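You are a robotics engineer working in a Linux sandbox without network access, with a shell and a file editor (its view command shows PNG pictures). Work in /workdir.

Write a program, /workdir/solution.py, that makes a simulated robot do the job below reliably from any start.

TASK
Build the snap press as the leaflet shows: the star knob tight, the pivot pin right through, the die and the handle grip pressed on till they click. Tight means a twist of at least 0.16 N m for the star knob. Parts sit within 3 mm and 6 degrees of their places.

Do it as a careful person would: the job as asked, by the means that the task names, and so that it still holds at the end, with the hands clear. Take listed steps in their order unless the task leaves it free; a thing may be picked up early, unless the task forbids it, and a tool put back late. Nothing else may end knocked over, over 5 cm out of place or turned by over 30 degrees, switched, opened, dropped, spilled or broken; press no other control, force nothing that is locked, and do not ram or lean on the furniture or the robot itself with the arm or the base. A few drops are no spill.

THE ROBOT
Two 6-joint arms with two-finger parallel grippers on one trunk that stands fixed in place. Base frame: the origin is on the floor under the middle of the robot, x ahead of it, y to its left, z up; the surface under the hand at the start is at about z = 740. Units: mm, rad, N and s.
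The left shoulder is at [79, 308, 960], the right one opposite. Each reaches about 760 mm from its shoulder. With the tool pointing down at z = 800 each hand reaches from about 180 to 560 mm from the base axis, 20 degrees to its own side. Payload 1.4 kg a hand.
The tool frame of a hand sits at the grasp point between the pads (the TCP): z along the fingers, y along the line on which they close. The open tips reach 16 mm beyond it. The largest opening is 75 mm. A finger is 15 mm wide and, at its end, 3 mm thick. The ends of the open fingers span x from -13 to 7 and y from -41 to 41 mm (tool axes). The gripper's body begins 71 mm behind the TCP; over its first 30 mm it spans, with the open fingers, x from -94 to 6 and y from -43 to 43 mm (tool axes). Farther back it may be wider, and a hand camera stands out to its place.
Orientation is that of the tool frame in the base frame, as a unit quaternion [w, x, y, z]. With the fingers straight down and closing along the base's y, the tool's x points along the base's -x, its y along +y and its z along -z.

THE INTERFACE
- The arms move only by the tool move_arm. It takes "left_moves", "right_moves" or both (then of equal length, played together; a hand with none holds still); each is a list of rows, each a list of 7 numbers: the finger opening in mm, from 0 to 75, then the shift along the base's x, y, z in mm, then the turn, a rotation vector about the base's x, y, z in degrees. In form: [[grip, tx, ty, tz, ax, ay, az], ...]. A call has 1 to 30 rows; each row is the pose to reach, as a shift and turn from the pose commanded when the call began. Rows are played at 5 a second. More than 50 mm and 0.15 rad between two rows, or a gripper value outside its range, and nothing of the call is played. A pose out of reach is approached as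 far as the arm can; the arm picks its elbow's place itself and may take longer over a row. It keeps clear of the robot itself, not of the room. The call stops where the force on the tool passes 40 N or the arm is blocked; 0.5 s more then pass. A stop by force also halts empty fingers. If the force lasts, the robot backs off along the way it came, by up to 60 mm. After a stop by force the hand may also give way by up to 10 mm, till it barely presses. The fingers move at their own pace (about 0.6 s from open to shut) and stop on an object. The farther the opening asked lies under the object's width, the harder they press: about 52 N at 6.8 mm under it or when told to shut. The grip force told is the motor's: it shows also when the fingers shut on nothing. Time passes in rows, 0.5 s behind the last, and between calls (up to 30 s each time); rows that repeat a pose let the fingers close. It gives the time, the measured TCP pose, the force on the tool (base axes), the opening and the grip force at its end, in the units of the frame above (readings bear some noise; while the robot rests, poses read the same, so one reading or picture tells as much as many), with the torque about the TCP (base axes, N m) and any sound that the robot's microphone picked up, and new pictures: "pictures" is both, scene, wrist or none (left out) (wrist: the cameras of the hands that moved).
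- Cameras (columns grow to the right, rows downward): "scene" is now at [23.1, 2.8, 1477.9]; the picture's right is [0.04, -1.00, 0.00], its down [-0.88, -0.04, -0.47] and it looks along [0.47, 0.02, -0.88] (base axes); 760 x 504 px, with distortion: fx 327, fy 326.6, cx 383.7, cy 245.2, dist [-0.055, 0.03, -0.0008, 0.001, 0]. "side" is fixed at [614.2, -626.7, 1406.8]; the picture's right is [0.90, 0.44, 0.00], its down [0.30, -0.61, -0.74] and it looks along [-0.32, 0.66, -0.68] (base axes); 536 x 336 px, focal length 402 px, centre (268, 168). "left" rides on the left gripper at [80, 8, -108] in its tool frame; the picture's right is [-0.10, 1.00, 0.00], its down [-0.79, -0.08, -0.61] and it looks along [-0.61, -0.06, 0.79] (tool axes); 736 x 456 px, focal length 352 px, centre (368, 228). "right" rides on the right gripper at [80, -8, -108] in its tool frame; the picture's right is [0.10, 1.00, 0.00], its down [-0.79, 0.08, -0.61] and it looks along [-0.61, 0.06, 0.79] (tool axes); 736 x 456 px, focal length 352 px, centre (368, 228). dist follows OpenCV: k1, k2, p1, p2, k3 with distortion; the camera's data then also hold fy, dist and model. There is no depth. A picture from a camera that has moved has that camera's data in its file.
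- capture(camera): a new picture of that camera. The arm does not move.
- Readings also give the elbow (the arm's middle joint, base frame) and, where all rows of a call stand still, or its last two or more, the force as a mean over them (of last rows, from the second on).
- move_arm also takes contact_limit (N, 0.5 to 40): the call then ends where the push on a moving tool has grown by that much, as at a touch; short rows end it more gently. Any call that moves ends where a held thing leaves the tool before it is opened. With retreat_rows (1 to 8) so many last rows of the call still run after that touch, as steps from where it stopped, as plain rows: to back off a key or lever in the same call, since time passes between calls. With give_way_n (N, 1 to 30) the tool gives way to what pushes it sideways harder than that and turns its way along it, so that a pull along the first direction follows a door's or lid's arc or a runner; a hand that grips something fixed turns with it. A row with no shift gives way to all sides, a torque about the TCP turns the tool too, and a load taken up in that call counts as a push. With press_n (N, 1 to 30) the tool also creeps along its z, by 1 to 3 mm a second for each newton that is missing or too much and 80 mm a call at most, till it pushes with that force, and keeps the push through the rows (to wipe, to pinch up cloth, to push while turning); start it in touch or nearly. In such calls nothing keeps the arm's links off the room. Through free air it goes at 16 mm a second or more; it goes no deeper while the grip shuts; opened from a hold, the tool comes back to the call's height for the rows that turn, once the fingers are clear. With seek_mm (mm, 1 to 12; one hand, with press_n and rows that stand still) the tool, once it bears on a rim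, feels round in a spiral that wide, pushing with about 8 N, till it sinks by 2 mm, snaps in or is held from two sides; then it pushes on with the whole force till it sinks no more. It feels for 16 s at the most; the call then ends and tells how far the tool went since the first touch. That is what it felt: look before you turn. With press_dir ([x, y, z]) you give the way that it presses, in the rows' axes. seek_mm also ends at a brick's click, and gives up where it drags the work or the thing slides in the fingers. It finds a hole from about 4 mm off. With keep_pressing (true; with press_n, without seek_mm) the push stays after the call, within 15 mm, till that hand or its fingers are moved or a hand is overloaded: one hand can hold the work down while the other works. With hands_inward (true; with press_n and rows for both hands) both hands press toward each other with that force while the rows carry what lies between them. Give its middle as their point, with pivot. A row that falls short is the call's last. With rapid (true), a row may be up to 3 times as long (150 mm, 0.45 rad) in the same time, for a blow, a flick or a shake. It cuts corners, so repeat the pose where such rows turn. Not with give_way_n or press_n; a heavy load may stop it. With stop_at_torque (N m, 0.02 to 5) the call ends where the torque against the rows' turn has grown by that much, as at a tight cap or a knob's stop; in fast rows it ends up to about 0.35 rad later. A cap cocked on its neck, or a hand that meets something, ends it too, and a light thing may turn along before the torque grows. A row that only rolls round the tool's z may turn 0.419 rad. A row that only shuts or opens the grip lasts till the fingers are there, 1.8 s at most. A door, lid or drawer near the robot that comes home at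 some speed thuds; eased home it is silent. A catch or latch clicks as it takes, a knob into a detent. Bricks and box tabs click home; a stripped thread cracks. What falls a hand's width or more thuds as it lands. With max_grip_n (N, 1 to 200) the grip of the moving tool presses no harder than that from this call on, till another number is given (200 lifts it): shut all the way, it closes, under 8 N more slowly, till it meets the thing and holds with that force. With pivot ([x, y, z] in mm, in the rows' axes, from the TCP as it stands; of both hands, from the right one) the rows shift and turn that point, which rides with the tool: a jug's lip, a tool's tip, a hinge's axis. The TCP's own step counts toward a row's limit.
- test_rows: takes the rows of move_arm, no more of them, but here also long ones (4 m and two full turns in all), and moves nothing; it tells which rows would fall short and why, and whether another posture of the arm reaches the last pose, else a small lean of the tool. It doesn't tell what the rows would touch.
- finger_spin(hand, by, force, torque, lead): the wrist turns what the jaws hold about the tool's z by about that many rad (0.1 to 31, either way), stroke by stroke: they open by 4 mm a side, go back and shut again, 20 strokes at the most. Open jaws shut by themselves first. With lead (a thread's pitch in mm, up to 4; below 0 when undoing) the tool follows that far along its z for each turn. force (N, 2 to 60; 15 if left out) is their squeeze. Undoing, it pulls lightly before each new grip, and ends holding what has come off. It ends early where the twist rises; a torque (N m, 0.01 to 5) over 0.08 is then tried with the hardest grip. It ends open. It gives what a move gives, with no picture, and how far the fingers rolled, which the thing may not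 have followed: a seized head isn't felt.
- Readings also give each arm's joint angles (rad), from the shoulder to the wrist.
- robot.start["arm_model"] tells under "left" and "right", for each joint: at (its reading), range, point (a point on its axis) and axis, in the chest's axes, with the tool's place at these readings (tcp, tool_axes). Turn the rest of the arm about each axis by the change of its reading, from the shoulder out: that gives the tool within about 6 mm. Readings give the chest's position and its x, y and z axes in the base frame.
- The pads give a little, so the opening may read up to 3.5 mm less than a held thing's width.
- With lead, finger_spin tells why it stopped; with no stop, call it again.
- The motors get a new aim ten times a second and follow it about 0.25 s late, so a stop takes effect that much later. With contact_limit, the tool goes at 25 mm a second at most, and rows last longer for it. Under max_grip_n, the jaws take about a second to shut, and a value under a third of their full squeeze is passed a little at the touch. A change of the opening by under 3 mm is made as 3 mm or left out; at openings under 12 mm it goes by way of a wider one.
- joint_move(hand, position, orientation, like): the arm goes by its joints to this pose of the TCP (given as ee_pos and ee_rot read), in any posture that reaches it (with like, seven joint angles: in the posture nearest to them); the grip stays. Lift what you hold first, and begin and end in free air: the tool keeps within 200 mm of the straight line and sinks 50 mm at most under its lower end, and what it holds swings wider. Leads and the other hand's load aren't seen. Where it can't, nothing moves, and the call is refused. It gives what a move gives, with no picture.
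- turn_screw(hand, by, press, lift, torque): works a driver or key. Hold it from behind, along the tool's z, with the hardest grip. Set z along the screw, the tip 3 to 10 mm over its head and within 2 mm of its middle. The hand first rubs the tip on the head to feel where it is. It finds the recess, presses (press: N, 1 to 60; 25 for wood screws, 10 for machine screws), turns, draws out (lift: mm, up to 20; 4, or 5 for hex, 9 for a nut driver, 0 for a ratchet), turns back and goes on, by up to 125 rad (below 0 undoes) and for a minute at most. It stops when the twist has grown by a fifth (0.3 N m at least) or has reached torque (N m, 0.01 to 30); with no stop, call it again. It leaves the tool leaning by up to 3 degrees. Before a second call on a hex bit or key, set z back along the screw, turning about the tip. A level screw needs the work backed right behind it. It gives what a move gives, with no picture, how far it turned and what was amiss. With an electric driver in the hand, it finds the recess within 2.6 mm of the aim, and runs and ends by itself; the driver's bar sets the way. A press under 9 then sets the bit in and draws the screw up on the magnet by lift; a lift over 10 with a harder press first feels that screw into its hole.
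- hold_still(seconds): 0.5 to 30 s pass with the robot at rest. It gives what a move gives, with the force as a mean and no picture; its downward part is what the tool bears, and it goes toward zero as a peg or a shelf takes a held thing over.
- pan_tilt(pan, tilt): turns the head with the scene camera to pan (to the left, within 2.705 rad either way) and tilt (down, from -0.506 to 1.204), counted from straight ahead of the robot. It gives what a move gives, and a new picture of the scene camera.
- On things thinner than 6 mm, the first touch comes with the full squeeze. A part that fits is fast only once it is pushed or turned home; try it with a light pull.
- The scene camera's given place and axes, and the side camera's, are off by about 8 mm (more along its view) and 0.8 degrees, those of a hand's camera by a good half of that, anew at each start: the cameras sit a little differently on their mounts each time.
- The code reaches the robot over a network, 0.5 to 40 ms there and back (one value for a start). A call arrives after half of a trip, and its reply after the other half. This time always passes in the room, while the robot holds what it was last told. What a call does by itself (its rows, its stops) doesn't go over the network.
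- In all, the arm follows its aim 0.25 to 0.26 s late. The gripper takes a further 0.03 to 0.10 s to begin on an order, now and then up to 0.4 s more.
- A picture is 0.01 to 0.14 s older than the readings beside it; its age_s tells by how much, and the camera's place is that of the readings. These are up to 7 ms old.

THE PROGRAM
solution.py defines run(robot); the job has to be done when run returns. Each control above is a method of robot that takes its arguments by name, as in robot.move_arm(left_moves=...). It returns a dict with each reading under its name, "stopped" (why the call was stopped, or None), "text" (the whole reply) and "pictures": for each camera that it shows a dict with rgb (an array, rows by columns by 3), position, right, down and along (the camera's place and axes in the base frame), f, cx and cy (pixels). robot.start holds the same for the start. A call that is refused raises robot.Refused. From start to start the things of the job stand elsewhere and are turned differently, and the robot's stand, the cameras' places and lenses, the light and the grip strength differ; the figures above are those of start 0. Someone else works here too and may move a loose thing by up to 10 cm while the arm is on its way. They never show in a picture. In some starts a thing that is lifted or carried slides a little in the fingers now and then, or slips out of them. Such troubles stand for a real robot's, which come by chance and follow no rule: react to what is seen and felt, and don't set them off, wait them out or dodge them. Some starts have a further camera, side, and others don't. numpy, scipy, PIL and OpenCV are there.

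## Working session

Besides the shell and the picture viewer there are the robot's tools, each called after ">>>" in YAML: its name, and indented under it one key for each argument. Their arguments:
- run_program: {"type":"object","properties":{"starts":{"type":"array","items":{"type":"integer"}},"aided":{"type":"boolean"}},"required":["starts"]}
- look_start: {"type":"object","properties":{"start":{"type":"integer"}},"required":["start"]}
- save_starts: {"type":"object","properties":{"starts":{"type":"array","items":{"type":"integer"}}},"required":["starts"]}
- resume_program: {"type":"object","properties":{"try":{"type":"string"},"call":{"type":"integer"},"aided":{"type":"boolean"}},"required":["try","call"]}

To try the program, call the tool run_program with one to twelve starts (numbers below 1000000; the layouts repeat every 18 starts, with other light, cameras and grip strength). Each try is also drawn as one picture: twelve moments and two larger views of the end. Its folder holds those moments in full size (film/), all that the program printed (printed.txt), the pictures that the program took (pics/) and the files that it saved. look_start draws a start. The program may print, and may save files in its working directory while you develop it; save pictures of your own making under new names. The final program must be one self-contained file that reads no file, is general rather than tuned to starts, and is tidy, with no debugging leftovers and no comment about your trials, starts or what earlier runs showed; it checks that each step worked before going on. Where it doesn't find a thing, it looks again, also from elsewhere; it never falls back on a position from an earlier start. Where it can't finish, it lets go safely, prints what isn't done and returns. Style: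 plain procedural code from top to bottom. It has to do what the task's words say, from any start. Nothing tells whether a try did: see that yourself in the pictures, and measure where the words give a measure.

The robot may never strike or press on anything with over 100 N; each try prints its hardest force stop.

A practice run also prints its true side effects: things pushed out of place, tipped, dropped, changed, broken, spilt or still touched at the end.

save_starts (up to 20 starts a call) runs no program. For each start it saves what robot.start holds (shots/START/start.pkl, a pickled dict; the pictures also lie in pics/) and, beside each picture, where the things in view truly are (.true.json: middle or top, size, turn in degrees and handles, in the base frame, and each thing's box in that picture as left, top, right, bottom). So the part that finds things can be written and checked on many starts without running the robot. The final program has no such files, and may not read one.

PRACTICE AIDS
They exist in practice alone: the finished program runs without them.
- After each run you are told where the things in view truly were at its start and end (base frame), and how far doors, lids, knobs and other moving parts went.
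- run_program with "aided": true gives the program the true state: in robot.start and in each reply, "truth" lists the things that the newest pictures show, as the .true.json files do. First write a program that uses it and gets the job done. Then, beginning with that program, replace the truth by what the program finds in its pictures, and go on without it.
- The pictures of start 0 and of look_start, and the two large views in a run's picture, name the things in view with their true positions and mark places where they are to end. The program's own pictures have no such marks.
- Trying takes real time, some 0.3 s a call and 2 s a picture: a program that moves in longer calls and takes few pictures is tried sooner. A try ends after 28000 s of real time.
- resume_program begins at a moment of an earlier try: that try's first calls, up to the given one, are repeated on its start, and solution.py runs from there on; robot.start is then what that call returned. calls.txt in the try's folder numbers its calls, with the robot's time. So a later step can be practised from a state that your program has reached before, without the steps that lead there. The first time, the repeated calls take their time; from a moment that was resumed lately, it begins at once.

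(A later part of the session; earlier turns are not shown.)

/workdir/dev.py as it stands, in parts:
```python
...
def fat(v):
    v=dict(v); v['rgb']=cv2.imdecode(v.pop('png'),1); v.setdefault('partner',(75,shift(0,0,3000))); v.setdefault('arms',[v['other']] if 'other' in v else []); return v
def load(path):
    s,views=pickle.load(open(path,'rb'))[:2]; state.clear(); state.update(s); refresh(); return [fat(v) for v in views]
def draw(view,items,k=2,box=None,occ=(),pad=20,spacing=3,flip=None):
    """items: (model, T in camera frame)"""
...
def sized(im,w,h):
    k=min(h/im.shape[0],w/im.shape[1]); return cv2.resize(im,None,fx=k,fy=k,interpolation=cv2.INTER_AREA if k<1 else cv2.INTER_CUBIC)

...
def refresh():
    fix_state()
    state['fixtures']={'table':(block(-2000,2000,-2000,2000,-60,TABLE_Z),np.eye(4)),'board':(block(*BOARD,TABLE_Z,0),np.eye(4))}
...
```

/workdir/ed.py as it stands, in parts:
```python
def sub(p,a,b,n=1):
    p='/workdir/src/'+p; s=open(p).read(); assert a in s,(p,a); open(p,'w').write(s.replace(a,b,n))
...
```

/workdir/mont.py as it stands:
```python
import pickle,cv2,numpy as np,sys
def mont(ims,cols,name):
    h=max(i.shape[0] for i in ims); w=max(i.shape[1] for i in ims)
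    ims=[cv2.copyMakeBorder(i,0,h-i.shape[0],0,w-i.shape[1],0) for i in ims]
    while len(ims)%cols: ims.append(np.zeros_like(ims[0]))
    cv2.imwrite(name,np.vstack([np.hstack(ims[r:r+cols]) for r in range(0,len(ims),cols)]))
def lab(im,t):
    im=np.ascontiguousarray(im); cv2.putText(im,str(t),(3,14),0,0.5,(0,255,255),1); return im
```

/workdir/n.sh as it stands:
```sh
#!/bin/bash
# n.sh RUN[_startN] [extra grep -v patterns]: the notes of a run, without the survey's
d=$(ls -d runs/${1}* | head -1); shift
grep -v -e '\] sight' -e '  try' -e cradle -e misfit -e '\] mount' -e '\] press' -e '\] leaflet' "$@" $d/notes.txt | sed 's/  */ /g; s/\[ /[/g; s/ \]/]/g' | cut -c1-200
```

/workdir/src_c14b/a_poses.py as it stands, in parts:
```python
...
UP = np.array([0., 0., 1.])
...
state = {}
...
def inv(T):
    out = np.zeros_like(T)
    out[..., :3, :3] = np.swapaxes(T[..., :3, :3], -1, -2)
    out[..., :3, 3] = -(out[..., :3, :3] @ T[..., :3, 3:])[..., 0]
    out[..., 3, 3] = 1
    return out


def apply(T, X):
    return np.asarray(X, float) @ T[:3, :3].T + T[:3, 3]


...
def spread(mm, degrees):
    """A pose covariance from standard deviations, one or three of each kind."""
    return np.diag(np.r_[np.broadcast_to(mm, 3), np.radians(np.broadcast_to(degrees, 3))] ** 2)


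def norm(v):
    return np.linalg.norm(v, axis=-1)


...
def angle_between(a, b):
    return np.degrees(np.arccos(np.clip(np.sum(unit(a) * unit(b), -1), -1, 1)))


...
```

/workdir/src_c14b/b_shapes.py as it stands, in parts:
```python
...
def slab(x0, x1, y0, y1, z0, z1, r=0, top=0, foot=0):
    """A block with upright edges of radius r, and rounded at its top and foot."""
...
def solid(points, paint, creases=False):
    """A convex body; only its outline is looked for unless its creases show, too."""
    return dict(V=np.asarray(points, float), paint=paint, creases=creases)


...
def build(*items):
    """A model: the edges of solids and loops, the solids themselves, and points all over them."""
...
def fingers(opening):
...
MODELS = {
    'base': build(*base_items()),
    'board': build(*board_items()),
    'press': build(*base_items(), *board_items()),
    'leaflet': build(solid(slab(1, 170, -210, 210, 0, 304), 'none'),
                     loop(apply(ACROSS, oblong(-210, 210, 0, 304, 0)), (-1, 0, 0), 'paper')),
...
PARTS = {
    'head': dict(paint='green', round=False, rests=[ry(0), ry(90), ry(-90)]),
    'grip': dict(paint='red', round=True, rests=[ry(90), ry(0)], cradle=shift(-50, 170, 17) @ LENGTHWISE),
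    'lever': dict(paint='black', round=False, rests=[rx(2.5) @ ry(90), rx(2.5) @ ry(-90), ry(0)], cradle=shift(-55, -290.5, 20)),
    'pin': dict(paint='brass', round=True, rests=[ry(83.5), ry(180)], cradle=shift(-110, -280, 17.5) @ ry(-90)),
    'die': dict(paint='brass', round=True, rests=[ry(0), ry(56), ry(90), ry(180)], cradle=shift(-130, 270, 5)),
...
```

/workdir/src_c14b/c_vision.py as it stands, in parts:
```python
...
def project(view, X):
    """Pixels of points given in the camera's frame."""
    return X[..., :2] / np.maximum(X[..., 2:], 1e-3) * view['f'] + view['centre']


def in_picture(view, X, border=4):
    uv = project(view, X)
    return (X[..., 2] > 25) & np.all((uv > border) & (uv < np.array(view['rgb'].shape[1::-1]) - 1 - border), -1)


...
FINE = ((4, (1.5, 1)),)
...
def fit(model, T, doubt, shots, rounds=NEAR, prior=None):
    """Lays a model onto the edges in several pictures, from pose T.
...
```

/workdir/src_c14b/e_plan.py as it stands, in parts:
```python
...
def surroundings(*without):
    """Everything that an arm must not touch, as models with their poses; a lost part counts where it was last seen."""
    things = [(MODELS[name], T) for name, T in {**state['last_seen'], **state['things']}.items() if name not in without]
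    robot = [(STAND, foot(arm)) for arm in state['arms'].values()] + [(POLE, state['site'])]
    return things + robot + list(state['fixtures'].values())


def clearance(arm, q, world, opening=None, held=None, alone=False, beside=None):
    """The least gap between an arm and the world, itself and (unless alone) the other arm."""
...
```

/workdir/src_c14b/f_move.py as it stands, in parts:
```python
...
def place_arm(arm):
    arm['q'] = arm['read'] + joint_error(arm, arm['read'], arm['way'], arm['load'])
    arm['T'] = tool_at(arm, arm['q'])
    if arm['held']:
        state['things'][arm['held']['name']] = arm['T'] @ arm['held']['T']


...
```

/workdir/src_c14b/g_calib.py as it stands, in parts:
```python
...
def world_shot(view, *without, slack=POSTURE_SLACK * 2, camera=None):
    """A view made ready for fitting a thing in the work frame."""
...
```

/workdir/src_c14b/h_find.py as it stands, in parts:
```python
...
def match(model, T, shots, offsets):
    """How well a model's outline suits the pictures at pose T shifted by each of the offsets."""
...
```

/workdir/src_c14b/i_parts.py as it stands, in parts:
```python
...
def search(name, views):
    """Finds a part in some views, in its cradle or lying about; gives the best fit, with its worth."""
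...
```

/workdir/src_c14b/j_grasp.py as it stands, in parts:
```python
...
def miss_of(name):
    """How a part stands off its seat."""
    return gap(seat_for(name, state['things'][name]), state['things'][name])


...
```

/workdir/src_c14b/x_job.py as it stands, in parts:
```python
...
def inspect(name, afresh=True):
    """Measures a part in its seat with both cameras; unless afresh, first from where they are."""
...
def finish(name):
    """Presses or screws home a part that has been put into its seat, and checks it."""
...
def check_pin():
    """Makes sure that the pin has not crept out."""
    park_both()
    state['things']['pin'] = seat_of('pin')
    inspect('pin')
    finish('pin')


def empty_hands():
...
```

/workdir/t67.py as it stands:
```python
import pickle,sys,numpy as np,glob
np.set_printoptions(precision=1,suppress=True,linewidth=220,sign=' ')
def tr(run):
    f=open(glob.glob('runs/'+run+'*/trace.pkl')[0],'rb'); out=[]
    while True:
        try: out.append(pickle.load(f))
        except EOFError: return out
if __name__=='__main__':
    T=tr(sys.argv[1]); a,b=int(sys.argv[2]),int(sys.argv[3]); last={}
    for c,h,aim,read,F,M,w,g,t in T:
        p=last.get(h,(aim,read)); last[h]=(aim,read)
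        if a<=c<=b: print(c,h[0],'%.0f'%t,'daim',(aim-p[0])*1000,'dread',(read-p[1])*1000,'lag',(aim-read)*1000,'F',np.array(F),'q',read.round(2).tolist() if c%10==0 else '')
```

View /workdir/runs/056_start148/film.png

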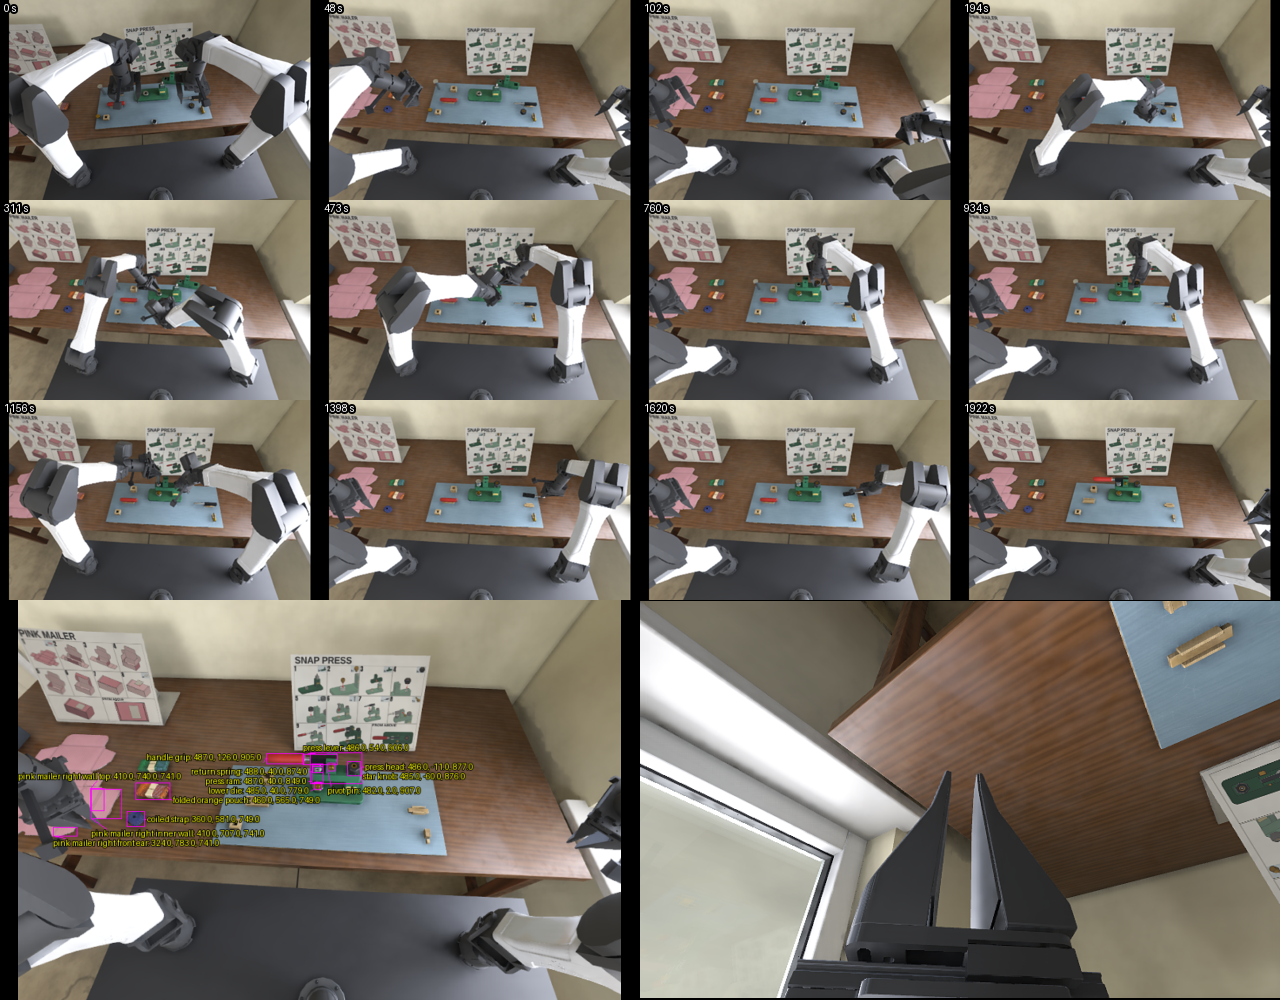

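```bash
cd /workdir; python3 - <<'E'
from dev import *
ims=[]
for run,k in (('056_start148',61),('056_start148',65),('056_start148',68),('056_start148',73),('056_start148',81),('056_start148',84)):
    s,views=pickle.load(open(glob.glob('runs/%s/k%03d_*.pkl'%(run,k))[0],'rb'))[:2]; state.clear(); state.update(s); refresh()
    v=fat(views[0]); p=world_shot(v,'lever'); T=p['look']@state['things']['lever']
    uv=project(v,apply(T,MODELS['lever']['V'])); a=np.maximum(uv.min(0)-25,0).astype(int); b=(uv.max(0)+25).astype(int)
    im=v['rgb'][a[1]:b[1],a[0]:b[0],::-1][::-1,::-1]
    im=(255*(im/255.)**.6).astype(np.uint8)
    im=sized(np.ascontiguousarray(im),500,380); c=np.zeros((380,500,3),np.uint8); c[:im.shape[0],:im.shape[1]]=im; ims.append(c)
cv2.imwrite('v/a.png',np.vstack([np.hstack(ims[:3]),np.hstack(ims[3:])]))
E
./n.sh 056_start148 -e anchor -e feed -e receiver| sed -n '/missed the lever/,/DONE lever/p' | cut -c1-180 | head -30
```

```text
[856 164] SETBACK the fingers missed the lever k085@1052
[857 164] base k086@1054 1.34 0.48 0.47 [1. 0.6 -0. 0. -0. -0.1]
[864 168] again lever k087@1066 0.77 [8.27 -240.88 8.43]
[864 171] plan lever right [24.13 -250.57 6.29] score 0.13 start 0.84 goal 0.0 sure 0.76 w 24.0 lean 18.48 best [0. 1.] [1. 1.]
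[866 171] last look lever k088@1069 0.62 156 [0.39 -0.31 -0.1]
[874 171] at grasp [0. 0.3 1.2 0.2 -0.1 -0.1] [-0.6 -0. -0.4] 23.6
[875 171] hold lever k089@1079 w 23.6 score 0.78 179 [-0. -0. -0.2 -0. -0.5 -0.] F [1.4 0.5 -1.8]
[875 171] put down lever [24.13 -250.57 6.29] 0.61 0
[877 171] hold lever k090@1082 w 23.6 score 0.7 180 [-0.1 -0. 0. 0.1 -0.4 -0.] F [0.8 0.7 -2.2]
[905 172] eased [0.3 -0.2 0.7 -0.1 0.1 -0.1] [-1.3 -0.8 -1.7]
[905 172] down [-0.5 0.5 -0.2 0.1 -0.2 0.5] [-1.3 -0.8 -1.7]
[908 172] lies 0.52 [-0.1 0.6 0.3 -0.4 0. -0.2]
[908 172] plan lever right direct score 0.35 start 0.88 goal 1.0 sure 0.4 w 10.9 lean 21.3 best [0. 1.] [1. 1.]
[910 172] last look lever k091@1117 0.68 130 [0.07 0.71 -0.21]
[920 173] at grasp [-0.1 -0.3 0.5 0.1 0. 0.1] [-0.4 -0.9 1.] 10.2
[921 173] hold lever k092@1129 w 10.2 score 0.8 132 [-1.2 -0. -0.5 -0.1 -0.3 -0.] F [3.2 -1.19 -2.4]
[924 174] watch [-27. 5.62 146.23] own [-95.02 -0.88 45.77] 100
[924 174] measure lever k093@1135 0.76 [135, 192] [0.89 0.68] by [-1.4 0.8 0.2 -0.1 1.8 -0.1] seat [-0.6 -0.4 56.8 0.4 1.8 -0.1] sd [0.89 0.91 0.95]
[925 174] measure lever k094@1138 0.75 [135, 176] [0.88 0.66] by [-0. -0.1 -0. -0. 0.1 0.] seat [-0.3 -0.1 48. -0.1 0.3 -0.2] sd [0.88 0.89 0.95]
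[926 174] measure lever k095@1141 0.75 [133, 171] [0.89 0.65] by [0.3 -0. 1.5 -0.1 0.2 -0.1] seat [0.5 -0. 38.5 -0. 0.2 0.1] sd [0.82 0.38 0.57]
[929 175] measure lever k096@1146 0.73 [138, 167] [0.87 0.63] by [-0.2 0.6 -0.8 -0.1 0.1 0.] seat [-0.7 0.3 34.3 -0.1 -0. -0.2] sd [0.9 0.38 0.57]
[932 176] watch [82.3 109.73 125.16] own [-27.89 8.26 142.27] 117
[932 176] measure lever k097@1153 0.74 [132, 167, 154] [0.9 0.61 0.77] by [0.8 -0.3 0.4 0.3 -0.2 -0.] seat [-0.2 0.5 33.5 -0. -0. -0.1] sd [0.4 0.32 0.39]
[947 176] eased [0.8 0.2 0.8 0.1 -0.5 -0.] [0.2 0.2 -0.5]
[947 176] measure lever k098@1170 0.71 [132, 102] [0.78 0.65] by [-0.8 0.5 -1. 0.1 -1.6 0.2] seat [-0. 0.4 0. 0.3 -2. -0.] sd [0.36 0.29 0.37]
[950 177] measure lever k099@1175 0.71 [94, 127] [0.66 0.78] by [0.4 -0.1 -0.1 -0.5 1.4 -0.] seat [0.1 0.5 -0.1 -0.3 -0.5 0.3] sd [0.41 0.41 0.49]
[950 177] DONE lever k100@1175 [0.1 0.5 -0.1 -0.3 -0.5 0.3] False
```

View /workdir/v/a.png

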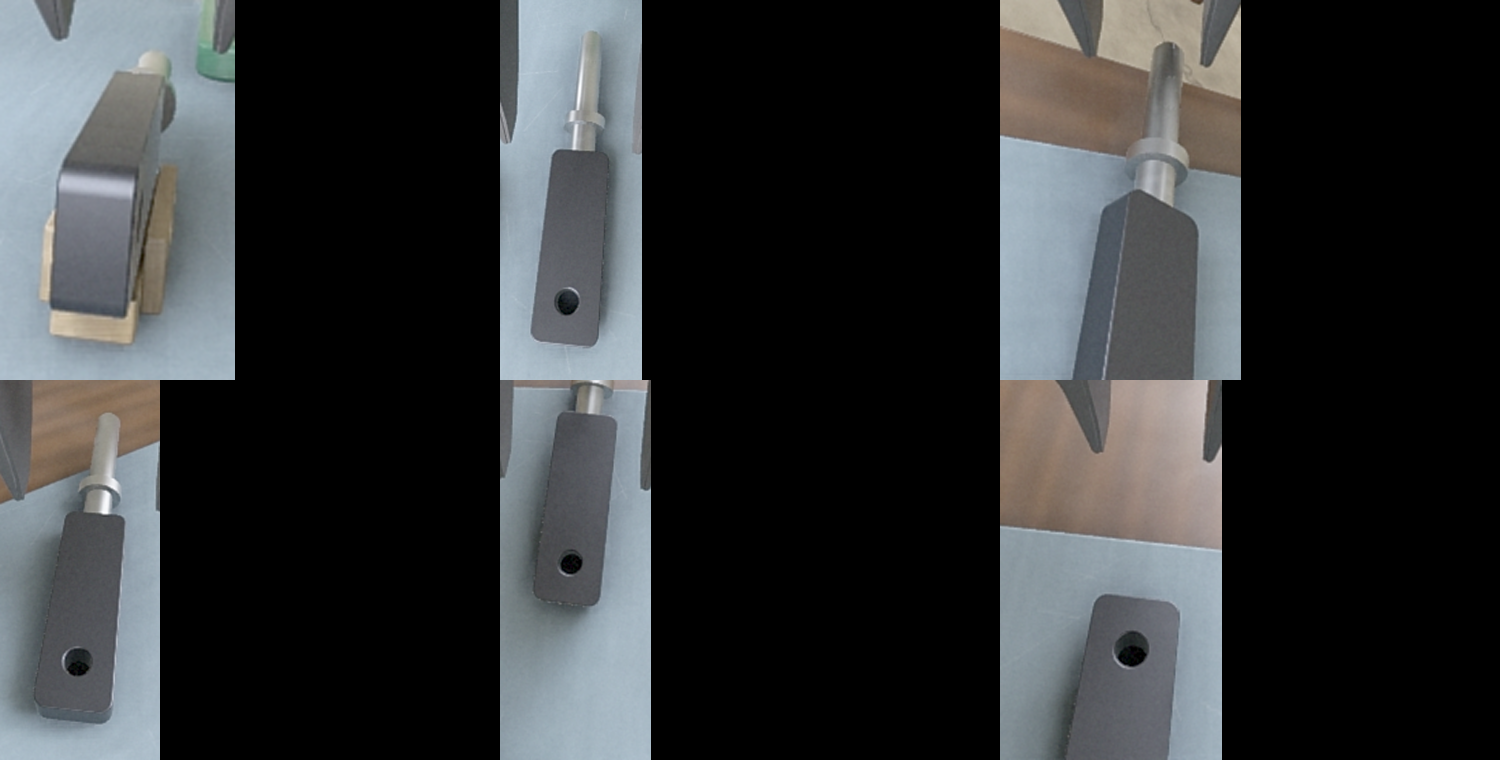

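```bash
cd /workdir; cat > t77.py <<'E'
exec(open('dev.py').read())
import re
from t67 import tr
np.set_printoptions(precision=1,suppress=True,linewidth=200)
for d in sorted(glob.glob('runs/04[5-9]*')+glob.glob('runs/05[02346]*')):
    L=open(d+'/notes.txt').read().split('\n'); T=None
    for i,l in enumerate(L):
        m=re.search(r'last look grip k(\d+)',l)
        if not m: continue
        g=next((x for x in L[i+1:i+4] if 'at grasp' in x),None)
        if not g: continue
        c=int(re.match(r'\[(\d+)',g)[1]); T=T or tr(d[5:]); r=[r for r in T if r[0]==c][0]
        s=pickle.load(open(glob.glob(d+'/k%s_*'%m[1])[0],'rb'))[0]; state.clear(); state.update(s); refresh()
        if norm((state['things']['grip']-PARTS['grip']['cradle'])[:3,3])>6: continue
        arm=state['arms'][r[1]]; arm['read']=r[3]; arm['way']=np.zeros(6); place_arm(arm)
        P=apply(arm['T'],fingers(23)['skin']); V=apply(arm['T'],fingers(23)['V']); low=V[V[:,2].argmin()]
        print(d[5:],'w %.1f'%r[6],'low',low,'lean %.0f'%angle_between(-UP,arm['T'][:3,2]),'gap %.1f'%clearance(arm,arm['q'],surroundings('grip'),23,alone=True)[0])
E
python3 t77.py | sort -k3 -n | awk '{print}' | cut -c1-110
```

```text
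056_start148 w 21.2 low [-32.6 370.   -2.4] lean 45 gap 4.6
045_start103 w 21.4 low [-32.5 366.7  -3. ] lean 46 gap 4.1
047_start109 w 21.4 low [-62.3 261.6  10.1] lean 2 gap 2.7
049_start115 w 21.4 low [-66.4 368.9   5.4] lean 42 gap 4.4
050_start125 w 21.4 low [-35.8 260.9   6.2] lean 27 gap 2.5
052_start142 w 21.4 low [-35.7 260.8   7.6] lean 12 gap 4.2
056_start144 w 21.4 low [-62.8 261.2  11.9] lean 22 gap 1.2
056_start147 w 21.4 low [-33.1 366.7   9.5] lean 40 gap 3.3
047_start111 w 21.5 low [-67.  369.1  -1.6] lean 44 gap 2.7
056_start146 w 21.5 low [-62.7 261.2   6.2] lean 23 gap 3.3
045_start117 w 21.6 low [-36.6 263.1  12.5] lean 29 gap 3.6
046_start120 w 21.6 low [-36.4 269.8   9.9] lean 5 gap 2.1
046_start124 w 21.6 low [-67.8 367.2   2.5] lean 44 gap 4.5
049_start121 w 21.6 low [-66.2 368.7  -2.3] lean 45 gap 4.1
050_start137 w 21.6 low [-63.7 257.8  13.7] lean 32 gap 2.0
053_start130 w 21.6 low [-119.4  379.6    3.8] lean 41 gap 3.5
053_start131 w 21.6 low [-37.  262.1   6.1] lean 17 gap 4.7
054_start133 w 21.6 low [-66.4 369.3   1.3] lean 43 gap 4.0
054_start143 w 21.6 low [-63.4 261.4   9.1] lean 21 gap 4.4
047_start113 w 21.7 low [-36.4 260.1  13. ] lean 17 gap 3.3
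049_start122 w 21.7 low [-67.2 367.3  -3.1] lean 46 gap 3.5
052_start135 w 21.7 low [-62.7 261.4   9.3] lean 21 gap 4.5
045_start105 w 21.8 low [-63.6 260.9   4.3] lean 25 gap 2.4
045_start106 w 21.8 low [-37.4 262.4  12.6] lean 35 gap 3.7
046_start114 w 21.8 low [-62.9 261.4   6.7] lean 3 gap 5.4
047_start112 w 21.8 low [-36.2 269.3  11. ] lean 3 gap 3.2
049_start116 w 21.8 low [-63.7 260.8   5. ] lean 16 gap 3.6
053_start127 w 21.8 low [-63.1 262.6  11.2] lean 33 gap 2.6
053_start129 w 21.8 low [-36.2 175.7   6.8] lean 45 gap 2.8
053_start154 w 21.8 low [-62.2 261.3  13.9] lean 17 gap 4.5
056_start145 w 21.8 low [-65.4 367.4  -2.6] lean 46 gap 4.0
052_start132 w 21.9 low [-63.3 261.9  13.8] lean 21 gap 3.1
054_start140 w 21.9 low [-37.4 262.9  11.4] lean 29 gap 2.7
052_start138 w 22.0 low [-62.5 261.5   5.8] lean 13 gap 4.6
046_start114 w 22.1 low [-63.4 260.2   9.1] lean 12 gap 4.1
050_start126 w 22.1 low [-62.7 177.1   7.6] lean 34 gap 4.0
050_start128 w 22.1 low [-36.8 263.5   6.2] lean 29 gap 4.9
054_start139 w 22.1 low [-62.8 261.5  11.8] lean 37 gap 2.7
046_start136 w 22.3 low [-62.6 260.4   9.3] lean 20 gap 3.8
052_start141 w 22.8 low [-62.2 176.7   8.5] lean 26 gap 5.5
056_start144 w 29.8 low [-63.3 258.7  12.3] lean 8 gap 3.2
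052_start132 w 29.9 low [-63.5 258.3  12.2] lean 11 gap 2.7
054_start140 w 29.9 low [-62.7 268.8  10.8] lean 6 gap 2.8
```

```bash
cd /workdir; python3 - <<'E'
from dev import *
best=[]
for run in ('056_start144','056_start146','056_start147'):
  for f in sorted(glob.glob('runs/%s/k*_hold.pkl'%run)+glob.glob('runs/%s/k*_look.pkl'%run))[-3:]+glob.glob('runs/%s/k*_survey.pkl'%run):
    s,views=pickle.load(open(f,'rb'))[:2]; state.clear(); state.update(s); refresh()
    for v in views:
        if 'hand' not in v: continue
        v=fat(v); p=world_shot(v,'board'); X=apply(p['look'],slab(-65,-35,185,255,0,12))
        if in_picture(v,X,15).all():
            eye=inv(p['look'])[:3,3]
            uv=project(v,X); a=np.maximum(uv.min(0)-20,0).astype(int); b=(uv.max(0)+20).astype(int)
            im=draw(v,[(MODELS['board'],p['look'])],k=3,box=(*a,*b),spacing=6)
            best.append((eye[2],im))
best.sort(key=lambda x:x[0]); ims=[]
for z,im in best[:6]:
    im=sized(im,500,380); c=np.zeros((380,500,3),np.uint8); c[:im.shape[0],:im.shape[1]]=im; ims.append(c)
cv2.imwrite('v/a.png',np.vstack([np.hstack(ims[:3]),np.hstack(ims[3:])]))
E
```

```text
(no output)
```

View /workdir/v/a.png

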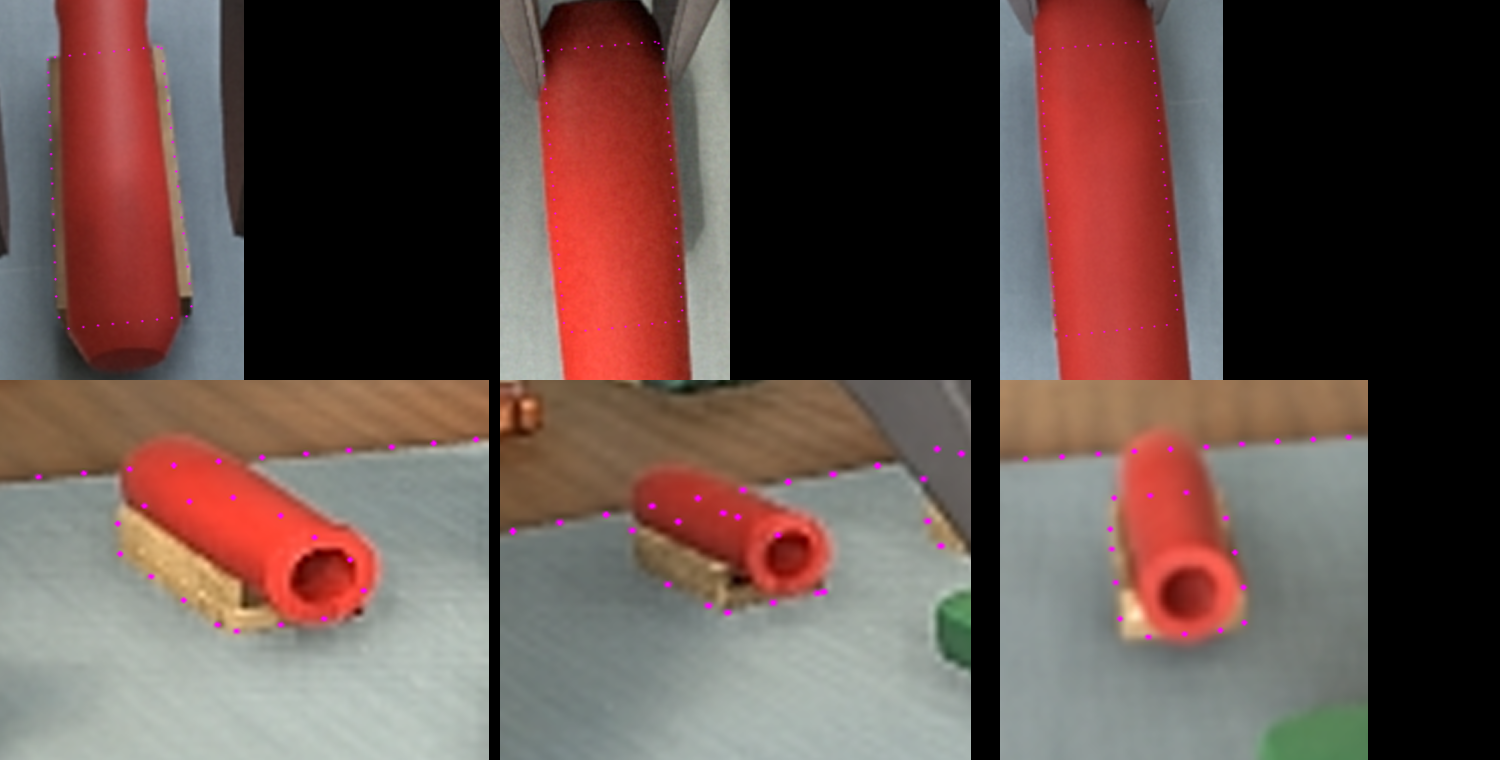

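```bash
cd /workdir; python3 - <<'E'
from dev import *
res={}
for run in ('056_start144','056_start146','056_start147','054_start143','054_start133'):
  for f in glob.glob('runs/%s/k*_survey.pkl'%run):
    s,views=pickle.load(open(f,'rb'))[:2]; state.clear(); state.update(s); refresh()
    P=[world_shot(fat(v),'board',slack=spread(.3,.05)) for v in views if 'hand' in v]
    for key in [(h,190,250) for h in (10,12,13,14,15,16,17,18)]+[(15,a,250) for a in (185,188,192,195)]+[(15,190,b) for b in (245,248,252,255,258)]:
        h,a,b=key
        m=build(solid(slab(-65,-35,185,255,0,5),'wood'),solid(slab(-65,-62,a,b,5,h),'wood',True),solid(slab(-38,-35,a,b,5,h),'wood',True))
        r=fit(m,np.eye(4),spread(.05,.01),P,FINE)
        res.setdefault(key,[]).append(r['score'])
for k,v in res.items(): print(k,np.mean(v).round(3))
E
```

```text
(10, 190, 250) 0.54
(12, 190, 250) 0.635
(13, 190, 250) 0.621
(14, 190, 250) 0.556
(15, 190, 250) 0.473
(16, 190, 250) 0.413
(17, 190, 250) 0.374
(18, 190, 250) 0.34
(15, 185, 250) 0.478
(15, 188, 250) 0.475
(15, 192, 250) 0.476
(15, 195, 250) 0.477
(15, 190, 245) 0.475
(15, 190, 248) 0.475
(15, 190, 252) 0.476
(15, 190, 255) 0.481
(15, 190, 258) 0.456
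```

```bash
cd /workdir; ls runs/056_start144 | grep -v '^k'; for d in runs/05[02346]*; do echo -n "${d:5} "; grep -e 'receiver head' -e centre -e 'DONE knob' -e 'DONE grip' -e 'DONE pin' -e 'DONE ram' -e fingertip $d/notes.txt | python3 -c "
import sys,re
out=[];last=None
for l in sys.stdin:
    if 'receiver' in l:
        v=re.findall(r'-?\d+\.\d*',l.split('[')[-1]); last='%s/%s'%(v[0],v[5])
    elif 'DONE' in l: out.append(l.split()[3]+':'+str(last))
    elif 'fingertip' in l: out.append('F')
    else: out.append('c('+l.split()[3]+','+l.split()[4]+')')
print(' '.join(out),'end:',last)"; done
```

```text
calls.txt
film
film.png
notes.txt
pics
printed.txt
solution.py
trace.pkl
050_start123 F knob:-0.2/0.2 end: -0./-0.5
050_start125 050_start126 050_start128 050_start137 052_start132 052_start135 052_start138 052_start141 052_start142 053_start127 F knob:-0.2/-0.3 ram:-0.1/0.5 F pin:0.1/-0.9 F c(3.13,-1.22) c(-6.42,-0.7) c(0.59,-0.61) grip:0./-0.7 end: -0.1/-0.4
053_start129 F knob:0.4/0.5 ram:-0./0.4 F pin:0.1/0.2 F c(3.6,-0.93) c(-6.38,0.73) c(1.66,-0.44) c(-0.31,-0.4) grip:0.2/-0.3 end: 0.1/-0.1
053_start130 F knob:0.1/0.3 ram:-0.1/-0.4 F pin:0.3/-0.5 F c(1.62,-0.83) c(-5.63,-0.63) c(0.19,-0.64) grip:-0./-0.6 end: -0./-0.7
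053_start131 F knob:0.3/0.3 ram:0.2/0.3 F pin:-0.2/-0.9 F c(1.86,-1.04) c(-5.24,-1.04) c(-0.11,-1.04) grip:0.2/-0.4 end: -0.2/-0.6
053_start154 F knob:0.2/-0.4 ram:0.1/-0.6 F pin:-0.2/-1.3 F c(-1.91,-1.41) c(-5.78,-1.31) c(0.3,-1.25) grip:-0.2/-1.2 end: 0.1/-0.3
054_start133 F knob:0.2/0.8 ram:-0.2/0.7 F pin:-0./-1.3 F c(2.21,-0.22) c(-0.31,-0.22) grip:0.3/-0.4 end: -0.2/-0.5
054_start134 F end: None
054_start139 F knob:0.2/-0.6 ram:0./-0.9 F pin:0.2/-0.5 F c(1.52,-0.94) c(-5.5,-0.46) c(0.42,-0.59) grip:0.2/-0.6 end: 0.1/-0.1
054_start140 F knob:0.1/-0.1 ram:-0.1/0.3 F pin:0./-0.7 F c(0.98,-1.57) c(-6.66,-1.09) c(1.76,-1.22) c(-0.48,-1.21) grip:0.1/-1.1 end: -0.1/-0.1
054_start143 F knob:0.4/1.1 ram:0.1/1.3 F pin:-0./0. F c(-3.67,0.74) c(5.28,0.78) c(-0.19,0.8) grip:0.4/0.7 end: 0.1/1.
056_start144 F knob:-0.2/-0.6 ram:0.1/-0.1 F pin:-0./-1.5 F c(3.49,-0.76) c(-5.72,-0.22) c(-0.57,-0.17) grip:-0./-0.2 F end: -0.1/-1.
056_start145 F knob:0./-0.7 ram:-0.1/-0.2 F pin:-0.2/-1.8 F c(4.95,-1.3) c(-6.27,-0.12) c(0.31,-0.23) grip:0.2/-0.2 end: -0.1/-0.4
056_start146 F knob:-0.3/-0.2 ram:-0.3/-0.4 F pin:0./0. F c(-1.61,-0.32) c(-0.28,-0.3) grip:-0./-0.3 end: -0.2/-0.
056_start147 F knob:-0.3/-0. ram:-0.1/0.5 F pin:-0./-0.2 F c(3.45,-0.23) c(-0.58,-0.23) grip:0.3/-0.9 end: 0.1/-0.2
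056_start148 F knob:0./-0.4 ram:-0.1/-0.3 F pin:-0.3/-0.4 F c(2.04,-0.69) c(-5.26,-0.59) c(0.54,-0.66) grip:0.1/-0.7 end: -0.1/-0.6Traceback (most recent call last):
  File "<string>", line 9, in <module>
    else: out.append('c('+l.split()[3]+','+l.split()[4]+')')
                                           ~~~~~~~~~^^^
IndexError: list index out of range
Traceback (most recent call last):
  File "<string>", line 9, in <module>
    else: out.append('c('+l.split()[3]+','+l.split()[4]+')')
                                           ~~~~~~~~~^^^
IndexError: list index out of range
Traceback (most recent call last):
  File "<string>", line 9, in <module>
    else: out.append('c('+l.split()[3]+','+l.split()[4]+')')
                                           ~~~~~~~~~^^^
IndexError: list index out of range
Traceback (most recent call last):
  File "<string>", line 9, in <module>
    else: out.append('c('+l.split()[3]+','+l.split()[4]+')')
                                           ~~~~~~~~~^^^
IndexError: list index out of range
Traceback (most recent call last):
  File "<string>", line 9, in <module>
    else: out.append('c('+l.split()[3]+','+l.split()[4]+')')
                                           ~~~~~~~~~^^^
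IndexError: list index out of range
Traceback (most recent call last):
  File "<string>", line 9, in <module>
    else: out.append('c('+l.split()[3]+','+l.split()[4]+')')
                                           ~~~~~~~~~^^^
IndexError: list index out of range
Traceback (most recent call last):
  File "<string>", line 9, in <module>
    else: out.append('c('+l.split()[3]+','+l.split()[4]+')')
                                           ~~~~~~~~~^^^
IndexError: list index out of range
Traceback (most recent call last):
  File "<string>", line 9, in <module>
    else: out.append('c('+l.split()[3]+','+l.split()[4]+')')
                                           ~~~~~~~~~^^^
IndexError: list index out of range
Traceback (most recent call last):
  File "<string>", line 9, in <module>
    else: out.append('c('+l.split()[3]+','+l.split()[4]+')')
                                           ~~~~~~~~~^^^
IndexError: list index out of range
```

```bash
cd /workdir; python3 - <<'E'
exec(open('ed.py').read())
sub('x_job.py','''    inspect('pin')
    finish('pin')
''','''    inspect('pin')
    if miss_of('pin')[2] > 2:
        finish('pin')
''')
E
./s.sh 056_start145; ./n.sh 056_start145 -e anchor -e receiver | grep -B8 -A8 'something is in the way' | cut -c1-180; ./n.sh 056_start147 -e anchor -e receiver -e feed| grep -B8 -A12 'SETBACK the spring' | cut -c1-180; ./n.sh 056_start148 -e anchor -e receiver -e feed| grep -B3 -A5 'SETBACK the die' | cut -c1-180
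```

```text
== runs/056_start145
[22 10] TEXT ['right hand out of reach, approached as far as the arm can: row 10 (row 10: joint 4 at its end (1 is at the shoulder
[22 10] STOP right None ['right hand out of reach, approached as far as the arm can: row 10 (row 10: joint 4 at its end (1 is at t
[87 47] TEXT ['heard: snap'] {}
[94 48] DONE die k011@143 [-0.2 0.1 0.1 -0. 0.8 -0.] True
[106 55] put down head [-94.03 -129.84 0.] 1.0 0
[184 63] DONE head k023@254 [-0.1 -0.5 -0.1 -0.9 -0. -0.2] False
[191 67] TEXT ["left hand out of reach, approached as far as the arm can: row 2 (row 2: the arm would meet the robot's body; short
[191 67] STOP left None ["left hand out of reach, approached as far as the arm can: row 2 (row 2: the arm would meet the robot's b
[192 67] TEXT ["left hand out of reach, approached as far as the arm can: row 1 (row 1: the arm would meet the robot's body; short
[192 67] STOP left None ["left hand out of reach, approached as far as the arm can: row 1 (row 1: the arm would meet the robot's b
[193 67] TEXT ["left hand out of reach, approached as far as the arm can: row 1 (row 1: the arm would meet the robot's body; short
[193 67] STOP left None ["left hand out of reach, approached as far as the arm can: row 1 (row 1: the arm would meet the robot's b
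[194 67] TEXT ["left hand out of reach, approached as far as the arm can: row 1 (row 1: the arm would meet the robot's body; short
[194 67] STOP left None ["left hand out of reach, approached as far as the arm can: row 1 (row 1: the arm would meet the robot's b
[195 67] TEXT ["left hand out of reach, approached as far as the arm can: row 1 (row 1: the arm would meet the robot's body; short
[195 67] STOP left None ["left hand out of reach, approached as far as the arm can: row 1 (row 1: the arm would meet the robot's b
[196 67] TEXT ["left hand out of reach, approached as far as the arm can: row 1 (row 1: the arm would meet the robot's body; short
[196 67] STOP left None ["left hand out of reach, approached as far as the arm can: row 1 (row 1: the arm would meet the robot's b
[198 67] SETBACK something is in the way of the left hand k025@269
[207 71] again knob k027@284 0.62 [-208.88 -129.06 2.63]
[219 74] SETBACK something is in the way of the left hand k029@297
[228 79] again knob k031@313 0.46 [-208.64 -129.67 2.61]
[246 88] again knob k032@345 0.16 [-51.82 -233.56 12.23]
[270 100] again knob k033@389 0.51 [-208.97 -129.53 2.78]
[281 104] slid? 0.35 0.35 [0.3 0.3 -1.9 0. 0.6 -0.]
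[547 117] DONE knob k046@696 [-1.2 -0.2 0.4 0.8 0.8 0.] False
[611 132] DONE spring k059@788 [0.1 0.9 -1. 1.1 0.8 0.] False
[668 144] DONE ram k070@866 [0. 0.1 -0. -0. 0.4 -0.] False
[711 154] DONE lever k079@926 [0.1 -0.7 0.3 -0.7 0.6 -0.2] False
[773 168] DONE pin k089@1010 [-0. 0.4 0.8 -0.5 -0.1 0.] False
[773 175] SETBACK no free way for the right arm k090@1010
[835 180] TEXT ['heard: snap'] {}
[853 182] DONE grip k102@1115 [2.6 -0.1 -2.5 0.7 1.4 0.] True
[193 67] TEXT ["left hand out of reach, approached as far as the arm can: row 1 (row 1: the arm would meet the robot's body; short by 6.0 mm and 0.0 rad)"] {}
[193 67] STOP left None ["left hand out of reach, approached as far as the arm can: row 1 (row 1: the arm would meet the robot's body; short by 6.0 mm and 0.0 rad)"] [-0.1 -0.2 0.2
[194 67] TEXT ["left hand out of reach, approached as far as the arm can: row 1 (row 1: the arm would meet the robot's body; short by 5.0 mm and 0.0 rad)"] {}
[194 67] STOP left None ["left hand out of reach, approached as far as the arm can: row 1 (row 1: the arm would meet the robot's body; short by 5.0 mm and 0.0 rad)"] [0.9 0.81 1.] 
[195 67] TEXT ["left hand out of reach, approached as far as the arm can: row 1 (row 1: the arm would meet the robot's body; short by 5.0 mm and 0.0 rad)"] {}
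[195 67] STOP left None ["left hand out of reach, approached as far as the arm can: row 1 (row 1: the arm would meet the robot's body; short by 5.0 mm and 0.0 rad)"] [0.1 -0.3 1.4]
[196 67] TEXT ["left hand out of reach, approached as far as the arm can: row 1 (row 1: the arm would meet the robot's body; short by 6.0 mm and 0.0 rad)"] {}
[196 67] STOP left None ["left hand out of reach, approached as far as the arm can: row 1 (row 1: the arm would meet the robot's body; short by 6.0 mm and 0.0 rad)"] [-0.1 -0.1 0.1
[198 67] SETBACK something is in the way of the left hand k025@269
[200 67] base k026@272 1.69 0.47 0.49 [1.1 0.2 -0. 0. -0. -0.3]
[207 71] again knob k027@284 0.62 [-208.88 -129.06 2.63]
[207 74] plan knob left direct score 0.9 start 0.9 goal 1.0 sure 0.99 w 31.0 lean 22.85 best [1. 1.] [1. 1.]
[210 74] last look knob k028@288 0.51 105 [-0.38 0.69 0.09]
[216 74] bears left [-0.1 1.3 -2.2 -0.1 -0.1 0.2] [-0.1 0.8 -0.4]
[219 74] SETBACK something is in the way of the left hand k029@297
[221 74] restate left 32.32
[221 75] base k030@301 1.69 0.47 0.49 [1.1 0.3 0. 0. -0. -0.3]
[228 79] again knob k031@313 0.46 [-208.64 -129.67 2.61]
[246 88] again knob k032@345 0.16 [-51.82 -233.56 12.23]
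[270 100] again knob k033@389 0.51 [-208.97 -129.53 2.78]
[270 103] plan knob left direct score 0.65 start 0.99 goal 1.0 sure 0.66 w 31.0 lean 45.23 best [1. 1.] [1. 1.]
[273 104] last look knob k034@393 0.45 99 [-0.36 1.83 -0.11]
[280 104] at grasp [0.3 -0. 0.6 -0.1 -0. -0.2] [-0.4 0.2 0.5] 33.0
[295 64] watch [-1.26 -9.87 167.01] own [-216.17 0.06 64.1] 1026
[295 65] measure knob k029@383 0.46 [90, 122] [0.52 0.43] by [-1.3 -0.2 0.4 1.2 0.5 -0.6] seat [-1.3 -0.2 0.4 1.2 0.5 -0.] sd [0.97 0.35 0.39]
[295 65] DONE knob k030@383 [-1.3 -0.2 0.4 1.2 0.5 -0.] False
[295 68] plan spring left direct score 0.64 start 1.0 goal 1.0 sure 0.64 w 28.0 lean 30.44 best [1. 1.] [1. 0.02]
[299 68] last look spring k031@388 0.46 49 [0.09 0.22 -0.35]
[304 68] at grasp [-0.5 -1.8 1.5 0.3 -0.1 0.] [-0.1 0.2 -1.3] 27.4
[305 68] TEXT ['stopped in row 6 (left hand): the held thing left the tool; the commanded pose is now the measured one'] {}
[305 68] STOP left stopped in row 6 (left hand): the held thing left the tool; the commanded pose is now the measured one [] [-0.2 -0.1 -0.4] [-0.45 0.35 0.54 -0.85 -0.57 -1.54]
[305 68] SETBACK the spring has slipped from the fingers k032@395
[306 69] base k033@397 1.4 0.49 0.49 [0.9 -0.1 -0. 0. -0. -0.2]
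[320 74] again spring k034@421 0.66 [-183.44 115.28 9.79]
[320 77] plan spring left direct score 0.64 start 1.0 goal 1.0 sure 0.64 w 28.0 lean 30.42 best [1. 1.] [1. 0.02]
[322 78] last look spring k035@424 0.43 48 [0.3 -0.22 -0.36]
[331 78] at grasp [1. -0.2 0.2 -0.1 0.3 0.] [-1.01 0.79 -0.3] 27.6
[332 78] hold spring k036@435 w 27.6 score 0.63 49 [-2.2 0.2 2.6 -0.3 0.9 0.] F [-0.09 -0.4 -1.3]
[335 83] watch [-146.73 -41.16 -30.08] own [-7.83 130.81 72.47] 781
[335 83] measure spring k037@441 0.6 [49, 49] [0.65 0.6] by [-1. 1.6 0.7 0.7 0.8 -0.] seat [0.5 0.5 37. 0.6 0.3 -0.] sd [0.36 0.33 0.32]
[340 84] measure spring k038@448 0.64 [49, 55] [0.7 0.64] by [0.7 -0.2 -1. -0.7 -0.3 -0.1] seat [-0.1 -0.8 24.8 -0.1 0.6 -0.] sd [0.33 0.29 0.29]
[341 84] measure spring k039@451 0.57 [49, 55] [0.67 0.51] by [0.2 0.1 0.6 0.3 0.4 0.2] seat [-0.3 -0.6 15.2 0.1 -0.2 0.] sd [0.31 0.27 0.27]
[343 85] watch [-40.59 -157.52 131.1] own [-144.8 -42.42 -35.27] 783
[343 86] measure spring k040@457 0.56 [49, 55, 19] [0.67 0.51 0.54] by [0.2 -0.1 -0.5 0.1 0.1 0.1] seat [-0.2 -0.7 15. 0.2 -0.4 0.] sd [0.29 0.23 0.24]
[32 42] k001@59
[32 44] plan die left direct score 0.47 start 1.0 goal 1.0 sure 0.47 w 22.0 lean 6.24 best [1. 0.59] [1. 0.89]
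[34 44] last look die k002@62 0.0 38 [-0.01 0.03 -0.]
[36 44] SETBACK the die is not where it was k003@64
[37 44] base k004@66 1.26 0.67 0.67 [0.9 0.5 -0. 0. -0. -0.1]
[44 47] again die k005@78 0.7 [-43.68 293.66 11.09]
[44 51] plan die left [-168.44 -98.13 3.02] score 0.07 start 0.45 goal 0.31 sure 0.44 w 22.0 lean 49.59 best [0.45 0.] [1. 0.89]
[46 51] last look die k006@81 0.61 39 [1.28 0.64 -0.16]
[53 51] at grasp [0.1 0.1 0.4 -0.1 0. 0.1] [-1.6 0.6 1.] 20.2
```

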